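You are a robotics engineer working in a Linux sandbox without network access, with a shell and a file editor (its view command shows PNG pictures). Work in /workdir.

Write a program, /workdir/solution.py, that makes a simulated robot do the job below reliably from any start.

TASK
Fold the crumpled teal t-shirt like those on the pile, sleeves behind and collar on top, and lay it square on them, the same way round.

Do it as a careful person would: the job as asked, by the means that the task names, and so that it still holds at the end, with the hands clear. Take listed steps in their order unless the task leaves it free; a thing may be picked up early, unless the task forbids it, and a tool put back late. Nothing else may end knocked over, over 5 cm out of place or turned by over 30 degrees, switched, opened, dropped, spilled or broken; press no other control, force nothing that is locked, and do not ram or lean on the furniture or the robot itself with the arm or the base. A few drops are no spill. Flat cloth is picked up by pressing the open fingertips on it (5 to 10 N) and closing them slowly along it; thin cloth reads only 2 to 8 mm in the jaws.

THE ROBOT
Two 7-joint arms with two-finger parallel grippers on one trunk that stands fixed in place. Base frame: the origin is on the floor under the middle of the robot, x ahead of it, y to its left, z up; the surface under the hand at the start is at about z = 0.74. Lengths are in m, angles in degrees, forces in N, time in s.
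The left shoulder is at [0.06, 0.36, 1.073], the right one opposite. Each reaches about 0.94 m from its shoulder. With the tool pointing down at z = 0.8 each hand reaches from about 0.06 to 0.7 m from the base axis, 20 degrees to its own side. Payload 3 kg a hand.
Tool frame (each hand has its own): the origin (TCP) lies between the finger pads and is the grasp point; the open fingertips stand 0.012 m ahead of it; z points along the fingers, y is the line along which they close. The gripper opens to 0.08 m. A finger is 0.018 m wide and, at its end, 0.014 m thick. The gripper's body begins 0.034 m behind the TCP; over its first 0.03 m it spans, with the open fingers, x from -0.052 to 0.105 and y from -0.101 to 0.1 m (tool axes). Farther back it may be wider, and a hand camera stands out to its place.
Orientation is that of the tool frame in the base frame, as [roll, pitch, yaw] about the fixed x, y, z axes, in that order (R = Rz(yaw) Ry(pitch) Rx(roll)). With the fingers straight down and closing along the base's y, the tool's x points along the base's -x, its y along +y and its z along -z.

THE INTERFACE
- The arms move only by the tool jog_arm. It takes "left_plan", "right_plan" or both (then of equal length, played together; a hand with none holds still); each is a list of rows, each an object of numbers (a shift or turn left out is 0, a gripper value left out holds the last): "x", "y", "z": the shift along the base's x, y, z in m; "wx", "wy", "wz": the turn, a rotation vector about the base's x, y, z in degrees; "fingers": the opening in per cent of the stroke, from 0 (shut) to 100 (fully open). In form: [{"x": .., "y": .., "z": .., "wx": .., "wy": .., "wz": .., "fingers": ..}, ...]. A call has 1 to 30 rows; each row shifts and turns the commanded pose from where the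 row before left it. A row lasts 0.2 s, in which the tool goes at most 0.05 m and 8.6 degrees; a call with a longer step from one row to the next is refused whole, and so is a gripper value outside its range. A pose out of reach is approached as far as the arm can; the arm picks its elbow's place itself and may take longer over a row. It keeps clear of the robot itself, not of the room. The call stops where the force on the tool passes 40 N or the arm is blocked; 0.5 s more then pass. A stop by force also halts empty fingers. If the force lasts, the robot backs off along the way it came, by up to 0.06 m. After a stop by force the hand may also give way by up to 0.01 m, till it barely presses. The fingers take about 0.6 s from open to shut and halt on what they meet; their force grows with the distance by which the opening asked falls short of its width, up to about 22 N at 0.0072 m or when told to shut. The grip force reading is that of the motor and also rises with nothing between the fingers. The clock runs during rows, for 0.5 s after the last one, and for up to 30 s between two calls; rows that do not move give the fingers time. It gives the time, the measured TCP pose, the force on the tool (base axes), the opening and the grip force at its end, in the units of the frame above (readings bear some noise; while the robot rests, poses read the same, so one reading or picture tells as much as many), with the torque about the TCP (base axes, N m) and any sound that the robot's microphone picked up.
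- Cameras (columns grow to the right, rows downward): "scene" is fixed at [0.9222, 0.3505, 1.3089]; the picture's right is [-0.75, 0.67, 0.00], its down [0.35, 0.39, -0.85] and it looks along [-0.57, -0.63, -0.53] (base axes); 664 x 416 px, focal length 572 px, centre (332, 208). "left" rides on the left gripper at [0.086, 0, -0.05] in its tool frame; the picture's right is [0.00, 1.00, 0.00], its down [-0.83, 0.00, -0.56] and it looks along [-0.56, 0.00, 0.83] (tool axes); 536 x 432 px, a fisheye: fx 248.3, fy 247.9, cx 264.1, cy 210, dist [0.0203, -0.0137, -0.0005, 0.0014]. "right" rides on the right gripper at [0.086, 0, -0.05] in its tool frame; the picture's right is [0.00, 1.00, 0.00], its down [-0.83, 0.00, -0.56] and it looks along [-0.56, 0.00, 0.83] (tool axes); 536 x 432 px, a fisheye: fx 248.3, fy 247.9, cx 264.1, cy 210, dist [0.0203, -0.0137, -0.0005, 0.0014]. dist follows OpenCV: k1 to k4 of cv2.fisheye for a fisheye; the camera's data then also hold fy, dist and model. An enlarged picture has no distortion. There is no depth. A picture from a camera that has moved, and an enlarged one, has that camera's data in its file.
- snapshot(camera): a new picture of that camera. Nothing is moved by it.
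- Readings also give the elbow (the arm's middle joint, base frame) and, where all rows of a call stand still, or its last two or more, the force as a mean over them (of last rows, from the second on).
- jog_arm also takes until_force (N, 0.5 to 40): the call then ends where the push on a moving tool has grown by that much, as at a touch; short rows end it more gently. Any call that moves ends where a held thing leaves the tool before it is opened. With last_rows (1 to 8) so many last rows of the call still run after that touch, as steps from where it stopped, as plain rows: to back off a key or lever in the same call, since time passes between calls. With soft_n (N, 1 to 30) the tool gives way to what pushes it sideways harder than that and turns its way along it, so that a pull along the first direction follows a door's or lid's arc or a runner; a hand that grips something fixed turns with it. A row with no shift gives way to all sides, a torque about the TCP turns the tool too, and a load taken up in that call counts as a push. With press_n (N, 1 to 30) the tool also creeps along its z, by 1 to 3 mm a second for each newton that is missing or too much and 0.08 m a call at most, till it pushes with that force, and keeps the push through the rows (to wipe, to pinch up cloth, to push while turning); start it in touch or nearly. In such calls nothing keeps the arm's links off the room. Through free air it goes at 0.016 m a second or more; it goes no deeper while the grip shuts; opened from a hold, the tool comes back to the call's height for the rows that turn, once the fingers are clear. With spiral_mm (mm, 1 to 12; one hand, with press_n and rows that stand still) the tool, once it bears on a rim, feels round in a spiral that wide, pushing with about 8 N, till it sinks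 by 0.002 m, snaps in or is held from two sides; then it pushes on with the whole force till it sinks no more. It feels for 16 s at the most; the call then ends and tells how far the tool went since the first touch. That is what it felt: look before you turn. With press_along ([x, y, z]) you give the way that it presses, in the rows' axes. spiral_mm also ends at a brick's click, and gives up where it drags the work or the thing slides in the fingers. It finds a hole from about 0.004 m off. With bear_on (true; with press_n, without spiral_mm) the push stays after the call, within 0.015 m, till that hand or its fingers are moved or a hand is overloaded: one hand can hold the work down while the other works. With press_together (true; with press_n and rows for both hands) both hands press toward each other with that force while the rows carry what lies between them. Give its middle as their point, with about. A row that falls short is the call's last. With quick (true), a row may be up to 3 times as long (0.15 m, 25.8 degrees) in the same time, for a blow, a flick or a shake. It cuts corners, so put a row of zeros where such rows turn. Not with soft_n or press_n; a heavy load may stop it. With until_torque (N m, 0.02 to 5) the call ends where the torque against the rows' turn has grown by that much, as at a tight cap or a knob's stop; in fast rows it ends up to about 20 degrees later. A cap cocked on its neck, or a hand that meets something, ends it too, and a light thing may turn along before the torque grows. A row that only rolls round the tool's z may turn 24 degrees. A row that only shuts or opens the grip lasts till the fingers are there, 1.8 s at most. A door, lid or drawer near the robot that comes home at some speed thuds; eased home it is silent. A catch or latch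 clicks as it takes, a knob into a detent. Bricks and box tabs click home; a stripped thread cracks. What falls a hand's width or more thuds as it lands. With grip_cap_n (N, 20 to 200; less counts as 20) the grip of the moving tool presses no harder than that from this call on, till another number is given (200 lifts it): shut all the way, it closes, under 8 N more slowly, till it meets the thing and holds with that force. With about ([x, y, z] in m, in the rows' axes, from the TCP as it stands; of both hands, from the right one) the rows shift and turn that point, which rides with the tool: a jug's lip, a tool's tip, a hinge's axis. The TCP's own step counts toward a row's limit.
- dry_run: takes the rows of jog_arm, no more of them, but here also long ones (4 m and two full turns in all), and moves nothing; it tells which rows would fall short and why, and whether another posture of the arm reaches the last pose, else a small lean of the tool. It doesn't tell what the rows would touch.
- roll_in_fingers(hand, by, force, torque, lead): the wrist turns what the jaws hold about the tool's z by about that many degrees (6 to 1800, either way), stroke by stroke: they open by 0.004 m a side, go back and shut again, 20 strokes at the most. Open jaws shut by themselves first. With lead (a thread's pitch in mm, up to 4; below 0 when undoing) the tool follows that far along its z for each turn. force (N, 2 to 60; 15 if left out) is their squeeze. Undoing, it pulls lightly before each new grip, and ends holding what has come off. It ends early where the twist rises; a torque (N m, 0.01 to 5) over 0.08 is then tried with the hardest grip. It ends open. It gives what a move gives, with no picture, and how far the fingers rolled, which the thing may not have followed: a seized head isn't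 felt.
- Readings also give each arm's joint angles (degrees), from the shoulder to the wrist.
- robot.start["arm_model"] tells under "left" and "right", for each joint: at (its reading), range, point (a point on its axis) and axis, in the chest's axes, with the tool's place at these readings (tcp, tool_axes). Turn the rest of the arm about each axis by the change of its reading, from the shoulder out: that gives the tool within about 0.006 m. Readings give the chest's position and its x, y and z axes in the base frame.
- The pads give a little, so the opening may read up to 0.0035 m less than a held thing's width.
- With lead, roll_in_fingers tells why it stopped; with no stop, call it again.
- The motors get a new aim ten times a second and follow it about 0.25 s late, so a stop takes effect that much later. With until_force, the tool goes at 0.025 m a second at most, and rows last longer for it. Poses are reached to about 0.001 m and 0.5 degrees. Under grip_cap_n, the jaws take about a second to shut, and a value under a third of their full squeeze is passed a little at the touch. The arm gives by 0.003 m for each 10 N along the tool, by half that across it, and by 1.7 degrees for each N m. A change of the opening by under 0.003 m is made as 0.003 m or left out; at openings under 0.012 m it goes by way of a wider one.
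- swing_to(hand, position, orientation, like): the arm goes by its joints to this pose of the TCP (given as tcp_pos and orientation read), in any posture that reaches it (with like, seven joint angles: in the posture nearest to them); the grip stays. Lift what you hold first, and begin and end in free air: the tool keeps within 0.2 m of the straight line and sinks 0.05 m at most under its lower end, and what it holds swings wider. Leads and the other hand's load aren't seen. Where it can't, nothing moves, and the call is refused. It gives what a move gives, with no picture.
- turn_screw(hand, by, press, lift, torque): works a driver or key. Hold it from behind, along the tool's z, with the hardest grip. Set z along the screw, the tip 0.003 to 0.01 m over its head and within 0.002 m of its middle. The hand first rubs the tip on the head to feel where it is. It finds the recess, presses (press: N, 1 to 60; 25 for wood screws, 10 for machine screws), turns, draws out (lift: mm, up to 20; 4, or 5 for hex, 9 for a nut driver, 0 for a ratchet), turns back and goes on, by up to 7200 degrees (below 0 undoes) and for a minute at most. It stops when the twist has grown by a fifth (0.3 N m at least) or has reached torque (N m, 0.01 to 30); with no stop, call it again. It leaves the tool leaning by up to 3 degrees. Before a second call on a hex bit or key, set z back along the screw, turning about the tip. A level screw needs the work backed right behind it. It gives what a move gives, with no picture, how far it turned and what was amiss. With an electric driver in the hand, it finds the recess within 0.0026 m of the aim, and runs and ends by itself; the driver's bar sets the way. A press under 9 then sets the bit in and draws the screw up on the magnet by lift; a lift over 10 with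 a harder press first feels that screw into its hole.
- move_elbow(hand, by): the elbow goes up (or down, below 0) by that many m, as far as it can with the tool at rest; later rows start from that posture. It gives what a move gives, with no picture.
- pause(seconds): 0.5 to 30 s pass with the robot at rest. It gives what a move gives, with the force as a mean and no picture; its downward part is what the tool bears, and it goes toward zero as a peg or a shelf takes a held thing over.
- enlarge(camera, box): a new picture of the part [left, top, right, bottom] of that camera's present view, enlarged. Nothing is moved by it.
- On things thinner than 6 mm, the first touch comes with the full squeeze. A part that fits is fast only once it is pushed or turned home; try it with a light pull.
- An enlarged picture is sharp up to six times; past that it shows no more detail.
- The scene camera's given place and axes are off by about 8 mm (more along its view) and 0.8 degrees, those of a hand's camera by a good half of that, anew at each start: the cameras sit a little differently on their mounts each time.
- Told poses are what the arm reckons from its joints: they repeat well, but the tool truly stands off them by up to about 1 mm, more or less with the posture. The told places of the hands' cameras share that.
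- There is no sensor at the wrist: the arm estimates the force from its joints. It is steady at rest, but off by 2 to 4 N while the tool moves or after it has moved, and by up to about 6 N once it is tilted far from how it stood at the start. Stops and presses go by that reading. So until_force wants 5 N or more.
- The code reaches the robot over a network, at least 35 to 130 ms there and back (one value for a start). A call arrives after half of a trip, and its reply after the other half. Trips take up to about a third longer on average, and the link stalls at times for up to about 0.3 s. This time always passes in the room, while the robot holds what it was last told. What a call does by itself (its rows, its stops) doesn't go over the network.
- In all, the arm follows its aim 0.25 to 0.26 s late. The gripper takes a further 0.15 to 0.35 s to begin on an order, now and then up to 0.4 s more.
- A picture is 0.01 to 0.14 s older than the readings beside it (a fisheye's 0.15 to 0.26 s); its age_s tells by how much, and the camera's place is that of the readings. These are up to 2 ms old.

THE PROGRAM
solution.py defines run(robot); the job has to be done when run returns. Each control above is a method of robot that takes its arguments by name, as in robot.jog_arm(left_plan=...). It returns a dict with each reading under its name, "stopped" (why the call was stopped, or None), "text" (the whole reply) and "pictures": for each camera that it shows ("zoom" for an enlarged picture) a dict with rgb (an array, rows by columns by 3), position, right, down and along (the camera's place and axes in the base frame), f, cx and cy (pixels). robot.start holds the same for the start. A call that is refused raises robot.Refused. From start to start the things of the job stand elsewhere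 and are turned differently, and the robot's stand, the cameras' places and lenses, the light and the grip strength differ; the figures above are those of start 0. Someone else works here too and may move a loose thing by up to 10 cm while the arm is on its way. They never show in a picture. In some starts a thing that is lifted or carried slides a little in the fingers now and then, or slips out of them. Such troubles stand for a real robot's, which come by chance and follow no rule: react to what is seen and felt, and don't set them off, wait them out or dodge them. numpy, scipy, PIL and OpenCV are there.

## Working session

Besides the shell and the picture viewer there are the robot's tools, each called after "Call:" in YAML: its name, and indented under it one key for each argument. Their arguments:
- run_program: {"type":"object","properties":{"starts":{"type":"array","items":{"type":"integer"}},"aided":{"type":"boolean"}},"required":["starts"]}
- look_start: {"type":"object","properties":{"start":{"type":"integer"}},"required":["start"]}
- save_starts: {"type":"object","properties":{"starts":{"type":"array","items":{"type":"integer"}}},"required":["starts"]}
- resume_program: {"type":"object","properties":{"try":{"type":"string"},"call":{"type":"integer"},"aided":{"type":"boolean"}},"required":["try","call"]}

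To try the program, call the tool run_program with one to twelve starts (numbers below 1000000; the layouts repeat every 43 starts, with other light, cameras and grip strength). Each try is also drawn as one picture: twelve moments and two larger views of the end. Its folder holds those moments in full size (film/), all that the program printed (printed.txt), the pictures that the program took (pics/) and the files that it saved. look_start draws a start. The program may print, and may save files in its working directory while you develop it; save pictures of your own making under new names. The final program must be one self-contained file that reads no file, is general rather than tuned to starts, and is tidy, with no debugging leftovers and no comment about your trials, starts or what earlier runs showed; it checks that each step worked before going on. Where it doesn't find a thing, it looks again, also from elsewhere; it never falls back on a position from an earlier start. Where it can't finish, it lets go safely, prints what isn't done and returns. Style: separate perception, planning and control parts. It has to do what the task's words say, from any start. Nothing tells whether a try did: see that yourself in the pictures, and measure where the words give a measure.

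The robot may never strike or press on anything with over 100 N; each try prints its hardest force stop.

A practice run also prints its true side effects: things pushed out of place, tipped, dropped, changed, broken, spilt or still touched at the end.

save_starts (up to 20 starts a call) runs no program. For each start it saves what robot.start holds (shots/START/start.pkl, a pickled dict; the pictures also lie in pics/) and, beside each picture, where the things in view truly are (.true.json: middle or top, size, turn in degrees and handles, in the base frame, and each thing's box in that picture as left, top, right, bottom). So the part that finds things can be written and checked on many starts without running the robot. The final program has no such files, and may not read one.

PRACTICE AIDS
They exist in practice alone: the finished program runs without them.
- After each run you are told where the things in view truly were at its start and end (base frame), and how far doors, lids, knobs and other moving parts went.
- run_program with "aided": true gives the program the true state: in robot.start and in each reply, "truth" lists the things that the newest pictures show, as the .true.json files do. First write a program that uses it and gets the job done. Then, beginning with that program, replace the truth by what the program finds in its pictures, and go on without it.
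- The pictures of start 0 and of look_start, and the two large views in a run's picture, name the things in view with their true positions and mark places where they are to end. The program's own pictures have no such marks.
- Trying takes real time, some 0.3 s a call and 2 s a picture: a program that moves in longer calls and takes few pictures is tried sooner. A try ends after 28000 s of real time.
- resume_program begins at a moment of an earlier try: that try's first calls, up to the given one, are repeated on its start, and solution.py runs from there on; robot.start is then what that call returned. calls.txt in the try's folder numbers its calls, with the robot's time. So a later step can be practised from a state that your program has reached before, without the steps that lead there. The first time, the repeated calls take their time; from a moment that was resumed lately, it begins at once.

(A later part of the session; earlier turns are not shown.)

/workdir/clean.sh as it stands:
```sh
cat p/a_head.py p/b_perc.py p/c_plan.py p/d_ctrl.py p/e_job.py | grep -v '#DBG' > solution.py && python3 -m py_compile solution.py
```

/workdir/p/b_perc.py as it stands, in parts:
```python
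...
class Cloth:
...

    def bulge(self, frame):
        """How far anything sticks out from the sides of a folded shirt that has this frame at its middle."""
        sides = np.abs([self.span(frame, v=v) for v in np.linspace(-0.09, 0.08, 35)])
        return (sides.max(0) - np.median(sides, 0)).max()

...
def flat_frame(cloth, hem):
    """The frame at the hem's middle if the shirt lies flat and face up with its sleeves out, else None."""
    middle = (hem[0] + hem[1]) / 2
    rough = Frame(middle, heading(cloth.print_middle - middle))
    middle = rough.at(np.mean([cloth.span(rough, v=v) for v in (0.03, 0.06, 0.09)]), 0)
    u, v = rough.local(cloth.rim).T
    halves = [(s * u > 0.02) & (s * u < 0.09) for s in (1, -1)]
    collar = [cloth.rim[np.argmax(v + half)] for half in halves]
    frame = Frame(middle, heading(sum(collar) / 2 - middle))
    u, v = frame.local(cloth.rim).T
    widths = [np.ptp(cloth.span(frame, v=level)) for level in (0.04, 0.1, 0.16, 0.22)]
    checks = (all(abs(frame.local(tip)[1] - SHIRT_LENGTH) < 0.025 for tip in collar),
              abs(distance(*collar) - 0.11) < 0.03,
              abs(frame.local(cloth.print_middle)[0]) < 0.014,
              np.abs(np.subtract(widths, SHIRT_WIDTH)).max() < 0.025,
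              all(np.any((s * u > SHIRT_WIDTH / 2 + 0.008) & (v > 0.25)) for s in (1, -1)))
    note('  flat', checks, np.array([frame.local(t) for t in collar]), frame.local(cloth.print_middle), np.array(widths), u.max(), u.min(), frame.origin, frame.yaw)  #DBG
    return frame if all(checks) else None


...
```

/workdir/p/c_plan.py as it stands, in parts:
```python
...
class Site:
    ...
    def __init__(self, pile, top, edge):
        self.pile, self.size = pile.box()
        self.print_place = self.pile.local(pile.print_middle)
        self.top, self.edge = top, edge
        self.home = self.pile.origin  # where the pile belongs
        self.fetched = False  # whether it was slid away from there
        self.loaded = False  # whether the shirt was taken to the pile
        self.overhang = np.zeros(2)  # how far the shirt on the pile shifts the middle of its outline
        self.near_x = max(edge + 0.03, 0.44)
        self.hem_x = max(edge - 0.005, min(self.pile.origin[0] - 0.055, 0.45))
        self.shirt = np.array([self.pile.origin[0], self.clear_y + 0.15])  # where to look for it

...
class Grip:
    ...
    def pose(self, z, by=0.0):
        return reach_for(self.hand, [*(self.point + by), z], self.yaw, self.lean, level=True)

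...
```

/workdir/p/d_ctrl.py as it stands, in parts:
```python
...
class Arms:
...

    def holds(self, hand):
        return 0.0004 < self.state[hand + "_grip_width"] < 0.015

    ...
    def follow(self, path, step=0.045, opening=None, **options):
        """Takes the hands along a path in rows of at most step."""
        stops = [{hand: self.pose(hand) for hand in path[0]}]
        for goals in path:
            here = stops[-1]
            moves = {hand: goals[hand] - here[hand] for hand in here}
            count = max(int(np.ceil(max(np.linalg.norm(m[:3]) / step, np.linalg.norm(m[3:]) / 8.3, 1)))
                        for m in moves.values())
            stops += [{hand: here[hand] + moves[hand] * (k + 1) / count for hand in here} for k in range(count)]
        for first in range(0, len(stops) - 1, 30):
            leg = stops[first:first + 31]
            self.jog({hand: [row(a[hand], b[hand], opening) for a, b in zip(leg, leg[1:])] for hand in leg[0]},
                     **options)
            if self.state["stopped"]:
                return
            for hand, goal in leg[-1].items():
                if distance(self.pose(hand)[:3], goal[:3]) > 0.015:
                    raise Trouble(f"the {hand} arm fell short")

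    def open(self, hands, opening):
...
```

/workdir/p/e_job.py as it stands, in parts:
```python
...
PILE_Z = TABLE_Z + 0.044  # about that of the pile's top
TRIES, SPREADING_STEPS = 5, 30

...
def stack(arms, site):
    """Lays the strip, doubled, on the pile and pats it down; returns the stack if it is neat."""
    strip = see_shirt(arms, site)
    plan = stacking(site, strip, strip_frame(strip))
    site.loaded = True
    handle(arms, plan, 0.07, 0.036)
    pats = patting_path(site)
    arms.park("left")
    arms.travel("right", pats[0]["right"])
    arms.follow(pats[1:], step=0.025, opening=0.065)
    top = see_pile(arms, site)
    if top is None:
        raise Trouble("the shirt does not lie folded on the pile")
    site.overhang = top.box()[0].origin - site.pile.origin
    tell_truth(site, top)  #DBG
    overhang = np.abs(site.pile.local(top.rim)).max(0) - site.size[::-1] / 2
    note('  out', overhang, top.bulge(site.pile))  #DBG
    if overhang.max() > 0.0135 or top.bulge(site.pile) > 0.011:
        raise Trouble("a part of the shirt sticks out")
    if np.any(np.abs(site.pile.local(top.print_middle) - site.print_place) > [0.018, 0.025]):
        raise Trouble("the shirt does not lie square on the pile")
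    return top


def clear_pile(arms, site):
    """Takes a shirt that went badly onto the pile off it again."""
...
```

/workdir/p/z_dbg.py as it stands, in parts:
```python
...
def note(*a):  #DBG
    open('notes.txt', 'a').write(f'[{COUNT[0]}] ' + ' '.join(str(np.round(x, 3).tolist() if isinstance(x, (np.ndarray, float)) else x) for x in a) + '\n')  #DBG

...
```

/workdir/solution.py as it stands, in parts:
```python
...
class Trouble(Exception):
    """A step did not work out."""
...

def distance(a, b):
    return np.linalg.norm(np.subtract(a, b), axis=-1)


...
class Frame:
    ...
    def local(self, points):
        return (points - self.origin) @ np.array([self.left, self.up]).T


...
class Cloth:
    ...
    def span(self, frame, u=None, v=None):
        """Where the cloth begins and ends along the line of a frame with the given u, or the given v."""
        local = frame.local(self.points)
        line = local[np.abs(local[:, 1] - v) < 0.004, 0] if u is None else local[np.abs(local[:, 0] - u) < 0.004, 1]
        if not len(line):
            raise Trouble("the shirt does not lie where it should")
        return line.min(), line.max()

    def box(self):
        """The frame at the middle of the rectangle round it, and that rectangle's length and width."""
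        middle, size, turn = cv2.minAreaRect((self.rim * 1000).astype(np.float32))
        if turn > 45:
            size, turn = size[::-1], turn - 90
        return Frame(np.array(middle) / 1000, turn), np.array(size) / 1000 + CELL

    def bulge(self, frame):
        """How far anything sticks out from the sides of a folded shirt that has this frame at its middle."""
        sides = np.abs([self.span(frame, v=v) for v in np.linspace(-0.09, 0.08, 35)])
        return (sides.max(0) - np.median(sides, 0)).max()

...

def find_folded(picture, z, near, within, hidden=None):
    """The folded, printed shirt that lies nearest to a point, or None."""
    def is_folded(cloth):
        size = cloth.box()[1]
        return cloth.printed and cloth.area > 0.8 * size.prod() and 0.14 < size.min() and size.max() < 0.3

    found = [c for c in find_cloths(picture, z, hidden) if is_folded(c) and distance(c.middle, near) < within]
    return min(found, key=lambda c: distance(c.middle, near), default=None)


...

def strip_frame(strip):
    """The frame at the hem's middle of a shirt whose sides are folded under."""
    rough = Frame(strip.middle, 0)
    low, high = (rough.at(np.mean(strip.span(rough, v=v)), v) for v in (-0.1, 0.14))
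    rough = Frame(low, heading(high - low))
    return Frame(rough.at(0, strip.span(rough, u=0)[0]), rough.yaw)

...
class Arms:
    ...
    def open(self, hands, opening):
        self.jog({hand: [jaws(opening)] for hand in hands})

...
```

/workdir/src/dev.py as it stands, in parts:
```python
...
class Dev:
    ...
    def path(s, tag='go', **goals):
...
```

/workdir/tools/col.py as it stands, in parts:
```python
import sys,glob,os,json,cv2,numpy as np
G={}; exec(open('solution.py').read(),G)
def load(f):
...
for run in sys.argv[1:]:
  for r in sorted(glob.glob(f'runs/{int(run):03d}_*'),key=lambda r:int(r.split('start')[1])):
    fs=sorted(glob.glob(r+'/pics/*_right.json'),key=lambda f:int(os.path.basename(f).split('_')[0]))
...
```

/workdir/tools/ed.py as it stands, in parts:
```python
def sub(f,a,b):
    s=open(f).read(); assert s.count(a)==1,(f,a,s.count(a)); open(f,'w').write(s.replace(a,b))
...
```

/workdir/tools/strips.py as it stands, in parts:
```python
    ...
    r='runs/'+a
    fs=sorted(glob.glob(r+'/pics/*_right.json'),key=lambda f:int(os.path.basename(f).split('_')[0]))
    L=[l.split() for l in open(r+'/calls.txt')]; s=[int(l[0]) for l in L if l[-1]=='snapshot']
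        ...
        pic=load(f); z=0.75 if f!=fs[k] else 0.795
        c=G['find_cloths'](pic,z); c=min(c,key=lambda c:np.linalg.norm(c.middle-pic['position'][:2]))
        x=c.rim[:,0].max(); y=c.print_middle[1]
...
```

View /workdir/view/a.png

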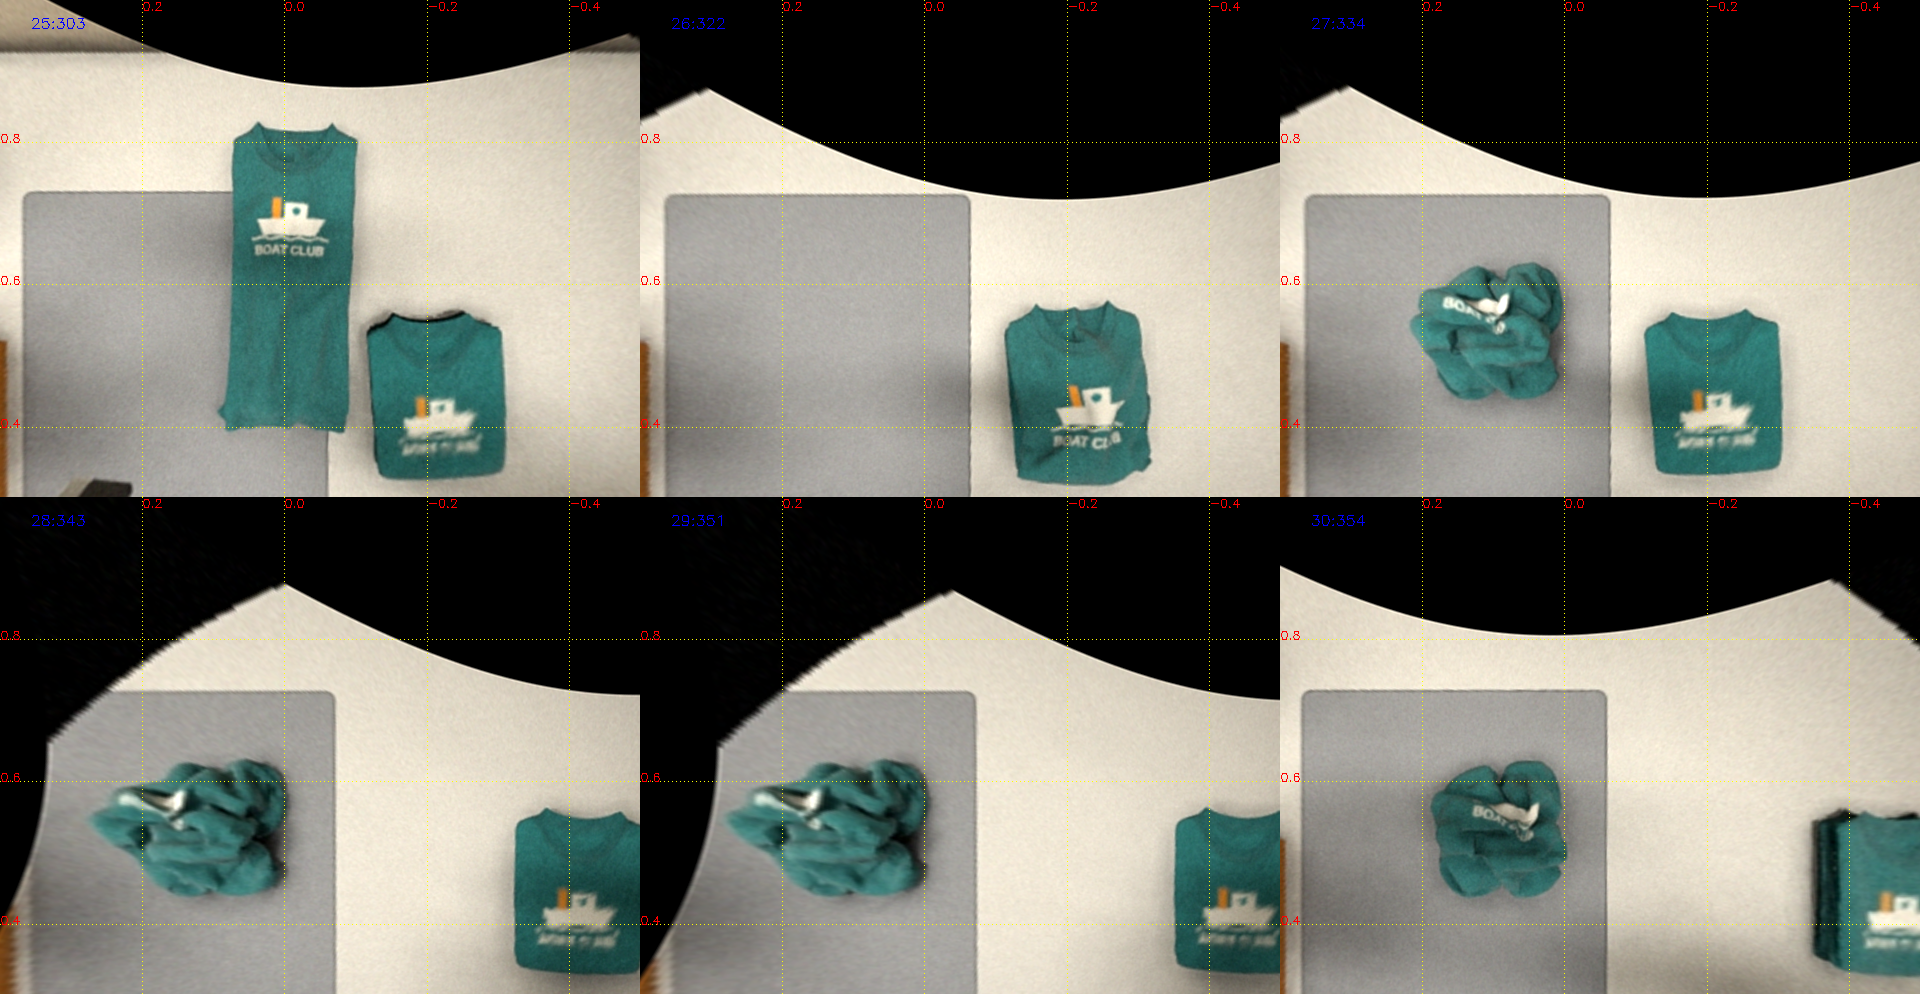

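```bash
cd /workdir && cat tools/strips.py; cat > tools/col2.py <<'EOF'
import sys,glob,os,json,cv2,numpy as np
G={}; exec(open('solution.py').read(),G)
def load(f):
    pic=json.load(open(f)); pic={k:(np.array(v) if isinstance(v,list) else v) for k,v in pic.items()}
    pic['rgb']=cv2.imread(f[:-4]+'png')[...,::-1].copy(); return pic
def collar(cloth, frame):
    u, v = frame.local(cloth.rim).T
    return [cloth.rim[np.argmax(v + ((s * u > 0.02) & (s * u < 0.09)))] for s in (1, -1)]
rows=[]
for run in sys.argv[1:]:
  for r in sorted(glob.glob(f'runs/{int(run):03d}_*'),key=lambda r:int(r.split('start')[1])):
    fs=sorted(glob.glob(r+'/pics/*_right.json'),key=lambda f:int(os.path.basename(f).split('_')[0]))
    prev=None
    for f in fs[8:]:
        pic=load(f); cl=G['find_cloths'](pic,0.75)
        st=[c for c in cl if 0.39<c.box()[1][0]<0.47 and c.box()[1][1]<0.22 and c.printed]
        if st: prev=st[0]; continue
        if prev is not None and len(cl)==1:
            c=G['find_folded'](pic,0.799,pic['position'][:2],0.25)
            if c:
                fr=G['strip_frame'](prev); t=collar(prev,fr); tu=fr.local(np.array(t))[:,0]
                sp=np.array([prev.span(fr,v=v) for v in (0.03,0.12,0.2,0.3,0.37)])
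                b=c.box()[0]
                rows.append((G['distance'](*collar(c,b)), r[5:], np.ptp(sp,axis=1).round(3), tu.round(3), fr.origin.round(2), b.origin.round(2), np.round([np.ptp(c.span(b,v=v)) for v in (-0.07,0.02,0.07)],3), c.bulge(b).round(3)))
        prev=None
for x in sorted(rows,key=lambda x:x[0]): print(round(x[0],3),*x[1:])
EOF
python3 tools/col2.py 78 81 82 83
```

```text
import sys,glob,os,json,cv2,numpy as np
sys.path.insert(0,'tools')
from geo import *
G={}; exec(open('sol_082.py').read(),G)
def load(f):
    pic=json.load(open(f)); pic={k:(np.array(v) if isinstance(v,list) else v) for k,v in pic.items()}
    pic['rgb']=cv2.imread(f[:-4]+'png')[...,::-1].copy(); return pic
rows=[]
for a in sys.argv[1:]:
    r='runs/'+a
    fs=sorted(glob.glob(r+'/pics/*_right.json'),key=lambda f:int(os.path.basename(f).split('_')[0]))
    L=[l.split() for l in open(r+'/calls.txt')]; s=[int(l[0]) for l in L if l[-1]=='snapshot']
    k=max(k for k in range(1,len(s)) if s[k]-s[k-1]>=14)+1
    j=max(j for j in range(1,k-1) if s[j]-s[j-1]>=14)+1
    col=[]
    for f in (fs[j-2],fs[j-1],fs[j],fs[k]):
        pic=load(f); z=0.75 if f!=fs[k] else 0.795
        c=G['find_cloths'](pic,z); c=min(c,key=lambda c:np.linalg.norm(c.middle-pic['position'][:2]))
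        x=c.rim[:,0].max(); y=c.print_middle[1]
        im=top(pic,z,x-0.23,x+0.02,y-0.14,y+0.14,0.001)[:250,:280,::-1]
        im=np.clip(im*(235/max(np.percentile(im.max(2),90),60)),0,255).astype(np.uint8).copy()
        cv2.putText(im,a[9:],(4,14),0,0.5,(255,0,0),1); col.append(im)
    rows.append(np.vstack(col))
cv2.imwrite('view/a.png',np.hstack(rows))
0.066 083_start326 [0.178 0.158 0.162 0.164 0.17 ] [ 0.054 -0.046] [ 0.46 -0.01] [ 0.6  -0.21] [0.16  0.17  0.164] 0.004
0.075 083_start336 [0.173 0.167 0.164 0.166 0.179] [ 0.051 -0.045] [0.39 0.01] [ 0.44 -0.21] [0.156 0.17  0.166] 0.005
0.088 081_start249 [0.182 0.178 0.174 0.174 0.18 ] [ 0.051 -0.053] [ 0.46 -0.01] [ 0.64 -0.23] [0.162 0.178 0.188] 0.01
0.088 083_start314 [0.184 0.158 0.162 0.162 0.166] [ 0.061 -0.041] [0.47 0.01] [ 0.64 -0.19] [0.158 0.164 0.164] 0.0
0.088 082_start424242 [0.164 0.162 0.166 0.168 0.174] [ 0.052 -0.048] [ 0.46 -0.  ] [ 0.65 -0.2 ] [0.164 0.184 0.19 ] 0.008
0.088 083_start308 [0.17  0.168 0.172 0.174 0.184] [ 0.057 -0.049] [ 0.46 -0.01] [ 0.65 -0.22] [0.162 0.184 0.19 ] 0.014
0.09 082_start256 [0.154 0.152 0.156 0.162 0.168] [ 0.058 -0.044] [ 0.46 -0.01] [ 0.5 -0.2] [0.158 0.174 0.172] 0.005
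0.09 083_start336 [0.174 0.164 0.164 0.166 0.17 ] [ 0.048 -0.054] [ 0.4 -0. ] [ 0.44 -0.2 ] [0.165 0.169 0.167] 0.004
0.092 078_start233 [0.174 0.164 0.164 0.17  0.176] [ 0.055 -0.049] [ 0.46 -0.  ] [ 0.65 -0.2 ] [0.16  0.182 0.176] 0.012
0.092 078_start228 [0.18  0.17  0.168 0.162 0.168] [ 0.053 -0.047] [0.46 0.  ] [ 0.64 -0.2 ] [0.164 0.188 0.18 ] 0.009
0.092 082_start257 [0.166 0.156 0.158 0.162 0.164] [ 0.055 -0.047] [ 0.46 -0.01] [ 0.48 -0.2 ] [0.16  0.17  0.172] 0.005
0.094 081_start243 [0.168 0.168 0.164 0.168 0.174] [ 0.05  -0.048] [ 0.46 -0.01] [ 0.64 -0.21] [0.164 0.176 0.184] 0.007
0.094 082_start77777 [0.166 0.168 0.17  0.168 0.172] [ 0.052 -0.048] [ 0.45 -0.02] [ 0.5  -0.22] [0.162 0.178 0.174] 0.007
0.094 083_start308 [0.166 0.16  0.162 0.17  0.17 ] [ 0.06 -0.04] [ 0.46 -0.01] [ 0.64 -0.23] [0.161 0.179 0.179] 0.008
0.096 078_start230 [0.17  0.164 0.164 0.168 0.176] [ 0.054 -0.046] [ 0.45 -0.  ] [ 0.6 -0.2] [0.162 0.188 0.18 ] 0.008
0.096 078_start236 [0.166 0.156 0.16  0.17  0.174] [ 0.055 -0.045] [ 0.46 -0.  ] [ 0.5 -0.2] [0.158 0.174 0.178] 0.006
0.096 082_start1000 [0.16  0.156 0.158 0.17  0.174] [ 0.052 -0.05 ] [ 0.47 -0.02] [ 0.5  -0.21] [0.156 0.172 0.174] 0.004
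0.096 078_start231 [0.174 0.17  0.168 0.172 0.178] [ 0.053 -0.051] [ 0.47 -0.01] [ 0.65 -0.22] [0.168 0.18  0.178] 0.004
0.096 082_start257 [0.172 0.156 0.16  0.158 0.162] [ 0.054 -0.048] [ 0.45 -0.01] [ 0.49 -0.2 ] [0.16  0.182 0.17 ] 0.016
0.096 081_start240 [0.162 0.154 0.154 0.158 0.166] [ 0.05  -0.048] [ 0.46 -0.01] [ 0.6  -0.22] [0.16  0.178 0.174] 0.005
0.096 081_start241 [0.168 0.166 0.168 0.172 0.174] [ 0.061 -0.041] [ 0.46 -0.02] [ 0.55 -0.22] [0.164 0.192 0.194] 0.008
0.096 081_start243 [0.16  0.154 0.156 0.164 0.17 ] [ 0.052 -0.042] [ 0.46 -0.01] [ 0.64 -0.22] [0.158 0.182 0.178] 0.006
0.096 083_start311 [0.166 0.158 0.162 0.17  0.178] [ 0.056 -0.048] [ 0.45 -0.01] [ 0.55 -0.23] [0.159 0.175 0.183] 0.008
0.098 078_start227 [0.182 0.176 0.17  0.166 0.17 ] [ 0.054 -0.052] [ 0.44 -0.01] [ 0.5  -0.22] [0.168 0.18  0.178] 0.006
0.098 082_start5021 [0.188 0.178 0.178 0.174 0.178] [ 0.053 -0.051] [ 0.45 -0.01] [ 0.51 -0.21] [0.176 0.188 0.186] 0.005
0.098 081_start245 [0.168 0.17  0.168 0.172 0.182] [ 0.061 -0.043] [0.45 0.01] [ 0.6 -0.2] [0.166 0.184 0.184] 0.009
0.098 083_start328 [0.17  0.172 0.17  0.176 0.182] [ 0.052 -0.048] [ 0.4  -0.01] [ 0.44 -0.22] [0.172 0.188 0.18 ] 0.008
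0.098 081_start244 [0.166 0.158 0.158 0.164 0.168] [ 0.06  -0.045] [0.46 0.  ] [ 0.55 -0.18] [0.162 0.178 0.182] 0.009
0.098 082_start31337 [0.18  0.172 0.166 0.166 0.164] [ 0.053 -0.047] [ 0.45 -0.01] [ 0.5  -0.21] [0.16  0.17  0.172] 0.005
0.098 083_start301 [0.176 0.162 0.156 0.162 0.172] [ 0.052 -0.05 ] [0.46 0.  ] [ 0.65 -0.2 ] [0.16  0.174 0.176] 0.006
0.098 078_start235 [0.172 0.17  0.174 0.176 0.178] [ 0.051 -0.055] [0.45 0.01] [ 0.6  -0.21] [0.167 0.186 0.185] 0.003
0.098 082_start252 [0.174 0.162 0.164 0.166 0.17 ] [ 0.054 -0.05 ] [ 0.46 -0.  ] [ 0.48 -0.21] [0.164 0.185 0.183] 0.008
0.098 078_start232 [0.164 0.162 0.166 0.174 0.182] [ 0.052 -0.054] [ 0.46 -0.  ] [ 0.65 -0.2 ] [0.17  0.181 0.183] 0.003
0.098 083_start308 [0.182 0.176 0.172 0.172 0.186] [ 0.058 -0.048] [ 0.46 -0.02] [ 0.64 -0.23] [0.162 0.192 0.184] 0.01
0.1 081_start247 [0.166 0.158 0.16  0.166 0.17 ] [ 0.05  -0.052] [ 0.45 -0.  ] [ 0.5 -0.2] [0.162 0.17  0.172] 0.003
0.1 083_start335 [0.166 0.16  0.16  0.17  0.18 ] [ 0.053 -0.051] [0.46 0.  ] [ 0.64 -0.21] [0.16  0.186 0.188] 0.006
0.1 078_start238 [0.19  0.178 0.174 0.172 0.176] [ 0.056 -0.054] [ 0.45 -0.01] [ 0.65 -0.21] [0.172 0.194 0.198] 0.006
0.1 082_start253 [0.176 0.174 0.17  0.17  0.176] [ 0.053 -0.053] [ 0.46 -0.01] [ 0.5  -0.22] [0.166 0.184 0.188] 0.009
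0.1 082_start255 [0.174 0.168 0.164 0.166 0.172] [ 0.053 -0.051] [ 0.45 -0.01] [ 0.6  -0.21] [0.16  0.17  0.178] 0.006
0.1 083_start331 [0.168 0.164 0.162 0.166 0.17 ] [ 0.056 -0.048] [0.44 0.01] [ 0.59 -0.18] [0.162 0.188 0.182] 0.007
0.1 081_start239 [0.174 0.166 0.165 0.17  0.179] [ 0.067 -0.04 ] [0.44 0.  ] [ 0.5  -0.22] [0.166 0.186 0.194] 0.013
0.1 083_start320 [0.19  0.182 0.182 0.18  0.186] [ 0.052 -0.05 ] [ 0.46 -0.02] [ 0.65 -0.23] [0.174 0.196 0.194] 0.006
0.1 078_start234 [0.184 0.166 0.164 0.168 0.172] [ 0.054 -0.05 ] [ 0.44 -0.  ] [ 0.65 -0.2 ] [0.169 0.187 0.181] 0.005
0.1 081_start246 [0.174 0.172 0.172 0.172 0.18 ] [ 0.051 -0.055] [0.46 0.  ] [ 0.6 -0.2] [0.168 0.189 0.183] 0.012
0.1 082_start252 [0.174 0.17  0.174 0.178 0.182] [ 0.064 -0.036] [ 0.45 -0.  ] [ 0.5  -0.21] [0.168 0.196 0.188] 0.009
0.102 081_start248 [0.178 0.176 0.172 0.17  0.174] [ 0.048 -0.054] [0.44 0.  ] [ 0.49 -0.2 ] [0.168 0.18  0.19 ] 0.006
0.102 078_start237 [0.177 0.165 0.169 0.169 0.173] [ 0.055 -0.054] [ 0.44 -0.  ] [ 0.5 -0.2] [0.166 0.174 0.18 ] 0.005
0.102 082_start254 [0.176 0.166 0.162 0.16  0.168] [ 0.051 -0.051] [ 0.45 -0.  ] [ 0.56 -0.2 ] [0.158 0.176 0.176] 0.008
0.102 083_start324 [0.196 0.17  0.172 0.168 0.176] [ 0.054 -0.05 ] [ 0.46 -0.01] [ 0.64 -0.21] [0.166 0.186 0.184] 0.003
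0.102 081_start250 [0.166 0.154 0.156 0.166 0.176] [ 0.059 -0.047] [ 0.39 -0.01] [ 0.44 -0.21] [0.16  0.178 0.174] 0.007
0.102 082_start251 [0.176 0.17  0.174 0.17  0.176] [ 0.051 -0.053] [ 0.45 -0.01] [ 0.5  -0.21] [0.171 0.185 0.189] 0.008
0.102 083_start317 [0.176 0.172 0.17  0.174 0.176] [ 0.056 -0.048] [ 0.45 -0.01] [ 0.65 -0.22] [0.176 0.188 0.184] 0.006
0.102 078_start229 [0.176 0.172 0.168 0.168 0.174] [ 0.053 -0.049] [0.46 0.  ] [ 0.65 -0.2 ] [0.163 0.187 0.191] 0.007
0.104 081_start239 [0.168 0.166 0.166 0.168 0.176] [ 0.06  -0.046] [ 0.45 -0.01] [ 0.48 -0.2 ] [0.166 0.184 0.178] 0.008
0.108 081_start242 [0.172 0.164 0.166 0.17  0.172] [ 0.057 -0.053] [ 0.4  -0.01] [ 0.45 -0.2 ] [0.168 0.184 0.184] 0.006
```

```bash
cd /workdir && rm -rf p_old7 && cp -r p p_old7 && python3 - <<'EOF'
import sys; sys.path.insert(0,'tools')
from ed import *
sub('p/b_perc.py','''    def bulge(self, frame):''','''    def collar(self, frame):
        """The collar's two tips, given a frame on the shirt's middle line."""
        u, v = frame.local(self.rim).T
        return [self.rim[np.argmax(v + ((s * u > 0.02) & (s * u < 0.09)))] for s in (1, -1)]

    def bulge(self, frame):''')
sub('p/b_perc.py','''    u, v = rough.local(cloth.rim).T
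    halves = [(s * u > 0.02) & (s * u < 0.09) for s in (1, -1)]
    collar = [cloth.rim[np.argmax(v + half)] for half in halves]
''','''    collar = cloth.collar(rough)
''')
sub('p/c_plan.py','''        self.top, self.edge = top, edge
''','''        self.collar_width = distance(*pile.collar(self.pile))
        self.top, self.edge = top, edge
''')
sub('p/e_job.py','''        raise Trouble("the shirt does not lie square on the pile")
''','''        raise Trouble("the shirt does not lie square on the pile")
    note('  collar', distance(*top.collar(top.box()[0])), site.collar_width)  #DBG
    if distance(*top.collar(top.box()[0])) < site.collar_width - 0.009:
        raise Trouble("the collar is rucked up")
''')
sub('p/e_job.py','TRIES, SPREADING_STEPS = 5, 30','TRIES, SPREADING_STEPS = 6, 30')
sub('p/d_ctrl.py','''    def holds(self, hand):''','''    def miss(self, poses):
        """How far the hands are from these poses."""
        return max(distance(self.pose(hand)[:3], pose[:3]) for hand, pose in poses.items())

    def holds(self, hand):''')
sub('p/d_ctrl.py','''"""Takes the hands along a path in rows of at most step."""''','''"""Takes the hands along a path in rows of at most step, and cuts a corner that is just out of reach."""''')
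sub('p/d_ctrl.py','''            for hand, goal in leg[-1].items():
                if distance(self.pose(hand)[:3], goal[:3]) > 0.015:
                    raise Trouble(f"the {hand} arm fell short")
''','''            if self.miss(leg[-1]) > 0.015:
                misses = [self.miss(goals) for goals in path[:-1]]
                note('  short', np.array(misses), self.miss(leg[-1]))  #DBG
                if min(misses, default=1) > 0.03:
                    raise Trouble("an arm fell short")
                self.follow(path[np.argmin(misses) + 1:], step, opening, **options)
                return
''')
EOF
sh clean.sh && python3 tools/lint.py; diff sol_082.py solution.py; cp solution.py sol_084.py; sh build.sh
```

```text
unused def run
undefined set()
173a174,178
>     def collar(self, frame):
>         """The collar's two tips, given a frame on the shirt's middle line."""
>         u, v = frame.local(self.rim).T
>         return [self.rim[np.argmax(v + ((s * u > 0.02) & (s * u < 0.09)))] for s in (1, -1)]
> 
255,257c260
<     u, v = rough.local(cloth.rim).T
<     halves = [(s * u > 0.02) & (s * u < 0.09) for s in (1, -1)]
<     collar = [cloth.rim[np.argmax(v + half)] for half in halves]
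---
>     collar = cloth.collar(rough)
375a379
>         self.collar_width = distance(*pile.collar(self.pile))
636a641,644
>     def miss(self, poses):
>         """How far the hands are from these poses."""
>         return max(distance(self.pose(hand)[:3], pose[:3]) for hand, pose in poses.items())
> 
646c654
<         """Takes the hands along a path in rows of at most step."""
---
>         """Takes the hands along a path in rows of at most step, and cuts a corner that is just out of reach."""
660,662c668,673
<             for hand, goal in leg[-1].items():
<                 if distance(self.pose(hand)[:3], goal[:3]) > 0.015:
<                     raise Trouble(f"the {hand} arm fell short")
---
>             if self.miss(leg[-1]) > 0.015:
>                 misses = [self.miss(goals) for goals in path[:-1]]
>                 if min(misses, default=1) > 0.03:
>                     raise Trouble("an arm fell short")
>                 self.follow(path[np.argmin(misses) + 1:], step, opening, **options)
>                 return
741c752
< TRIES, SPREADING_STEPS = 5, 30
---
> TRIES, SPREADING_STEPS = 6, 30
958a970,971
>     if distance(*top.collar(top.box()[0])) < site.collar_width - 0.009:
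>         raise Trouble("the collar is rucked up")
```

Call:
run_program:
  starts: [314,324,326]

```text
start 314: the program ran to its end; ended at 408 s after 173 calls; force stops 0; side effects: none; picture: runs/084_start314/film.png
truly, at the start (base frame, m): teal t-shirt middle [0.732, -0.153, 0.766], its own corners (two of the hem, then the upper outer ends) [[0.665, -0.246, 0.742], [0.675, -0.072, 0.747], [0.728, -0.111, 0.741], [0.721, -0.198, 0.741]], the middle of its top edge [0.756, -0.086, 0.751], 22% lying open; folded teal t-shirt middle [0.7, -0.447, 0.771], turned -89.0 degrees; folded teal t-shirt middle [0.71, -0.443, 0.75], turned -91.0 degrees
truly, at the end (base frame, m): teal t-shirt middle [0.688, -0.443, 0.795], its own corners (two of the hem, then the upper outer ends) [[0.749, -0.403, 0.786], [0.756, -0.471, 0.786], [0.739, -0.474, 0.794], [0.737, -0.435, 0.784]], the middle of its top edge [0.802, -0.446, 0.783], 27% lying open
The shirt lies folded on the pile.

start 324: the program ran to its end; ended at 414 s after 172 calls; force stops 0; side effects: none; picture: runs/084_start324/film.png
truly, at the start (base frame, m): teal t-shirt middle [0.739, -0.07, 0.766], its own corners (two of the hem, then the upper outer ends) [[0.716, -0.183, 0.742], [0.654, -0.02, 0.747], [0.718, -0.034, 0.741], [0.747, -0.116, 0.741]], the middle of its top edge [0.733, 0.001, 0.751], 22% lying open; folded teal t-shirt middle [0.7, -0.397, 0.771], turned -89.0 degrees; folded teal t-shirt middle [0.71, -0.393, 0.75], turned -91.0 degrees
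truly, at the end (base frame, m): teal t-shirt middle [0.684, -0.391, 0.796], its own corners (two of the hem, then the upper outer ends) [[0.75, -0.349, 0.784], [0.727, -0.418, 0.799], [0.742, -0.408, 0.786], [0.722, -0.376, 0.79]], the middle of its top edge [0.798, -0.395, 0.783], 28% lying open
The shirt lies folded on the pile.

start 326: the program ran to its end; ended at 382 s after 148 calls; force stops 0; side effects: none; picture: runs/084_start326/film.png
truly, at the start (base frame, m): teal t-shirt middle [0.692, -0.257, 0.766], its own corners (two of the hem, then the upper outer ends) [[0.675, -0.37, 0.742], [0.605, -0.211, 0.747], [0.669, -0.222, 0.741], [0.703, -0.302, 0.741]], the middle of its top edge [0.683, -0.186, 0.751], 22% lying open; folded teal t-shirt middle [0.6, -0.547, 0.771], turned -89.0 degrees; folded teal t-shirt middle [0.61, -0.543, 0.75], turned -91.0 degrees
truly, at the end (base frame, m): teal t-shirt middle [0.588, -0.537, 0.797], its own corners (two of the hem, then the upper outer ends) [[0.65, -0.498, 0.789], [0.635, -0.585, 0.787], [0.639, -0.541, 0.783], [0.634, -0.496, 0.791]], the middle of its top edge [0.707, -0.533, 0.783], 26% lying open; shaft oiler middle [0.455, 0.638, 0.781], turned -97.0 degrees; grease pot middle [0.523, 0.638, 0.763], turned -83.0 degrees
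The shirt lies folded on the pile.
```

```bash
cd /workdir && cp sol_084.py solution.py && grep -E 'short|collar|out |stacked|TROUBLE|trouble' runs/084_*/notes.txt | cut -c1-220; grep -E 'meet|short' runs/084_*/log.txt | cut -c1-600; COLS=3 python3 tools/fin2.py 84 480
```

```text
runs/084_start314/notes.txt:[11]   short [0.111, 0.052, 0.013, 0.156] 0.176
runs/084_start314/notes.txt:[17] stacked [-0.097, 0.093, -0.11, 0.114] [0.0, 0.011] 0.878
runs/084_start314/notes.txt:[17]   out [0.004, 0.002] 0.006
runs/084_start314/notes.txt:[17]   collar 0.1 0.098
runs/084_start314/notes.txt:[21] stacked [-0.097, 0.093, -0.111, 0.115] [0.002, 0.008] 0.874
runs/084_start324/notes.txt:[18] stacked [-0.095, 0.099, -0.115, 0.109] [-0.003, 0.008] 0.872
runs/084_start324/notes.txt:[18]   out [0.006, 0.003] 0.006
runs/084_start324/notes.txt:[18]   collar 0.098 0.098
runs/084_start324/notes.txt:[21] stacked [-0.095, 0.097, -0.117, 0.107] [-0.0, 0.003] 0.877
runs/084_start326/notes.txt:[16] stacked [-0.087, 0.1, -0.111, 0.117] [0.005, 0.008] 0.878
runs/084_start326/notes.txt:[16]   out [0.007, 0.006] 0.004
runs/084_start326/notes.txt:[16]   collar 0.104 0.096
runs/084_start326/notes.txt:[18] stacked [-0.087, 0.096, -0.112, 0.114] [0.007, 0.01] 0.891
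runs/084_start314/log.txt:t=225.9 wall=672 {} stop=None l:[0.855, -0.086, 0.874, -182.486, 46.35, -2.166] w=0.0033 g=27.7 E=[0.34, 0.19, 1.03] q3=-0.5 r:[0.473, -0.038, 0.832, -2.425, 14.479, -0.809] w=0.0033 g=6.4 E=[0.22, -0.28, 1.34] q3=14.4 left hand out of reach, approached as far as the arm can: row 10 (row 10: the arm is stretched; short by 0.012 m and 2.0 degrees)
084_start314 22 size [0.224 0.19 ] yaw -2.3 bulge 0.007 | The shirt lies folded on the pile.
084_start324 22 size [0.228 0.194] yaw 0.0 bulge 0.004 | The shirt lies folded on the pile.
084_start326 19 size [0.224 0.18 ] yaw -0.0 bulge 0.002 | The shirt lies folded on the pile.
```

View /workdir/view/a.png

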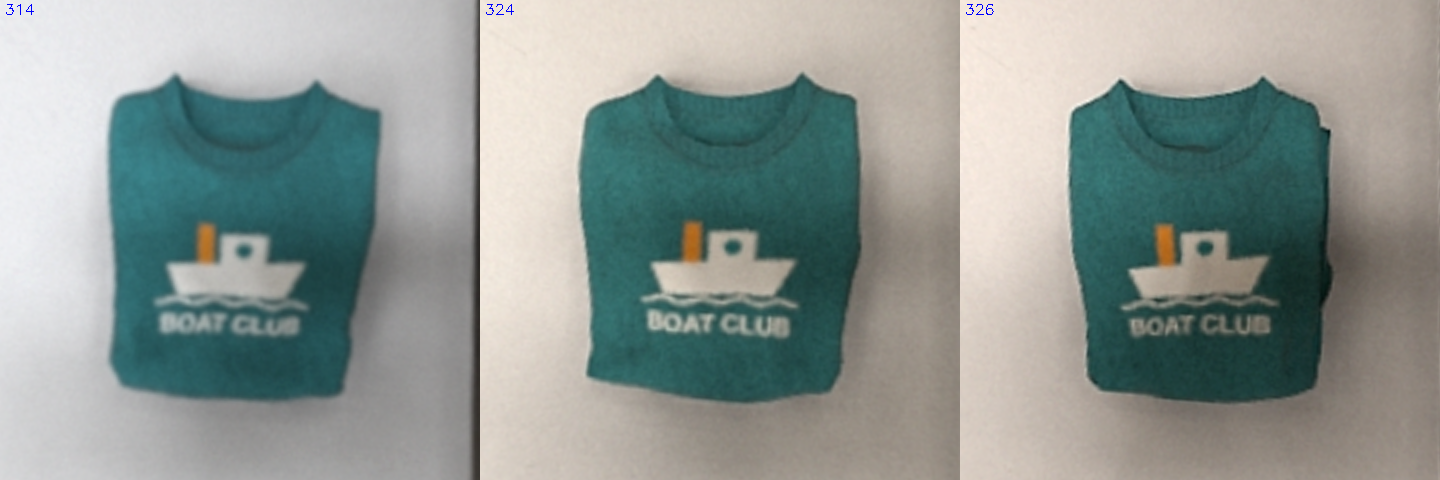

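```bash
cd /workdir && sh clean.sh && cmp solution.py sol_084.py && grep -c DBG solution.py; awk 'length>120' solution.py | wc -l
```

```text
0
0
```

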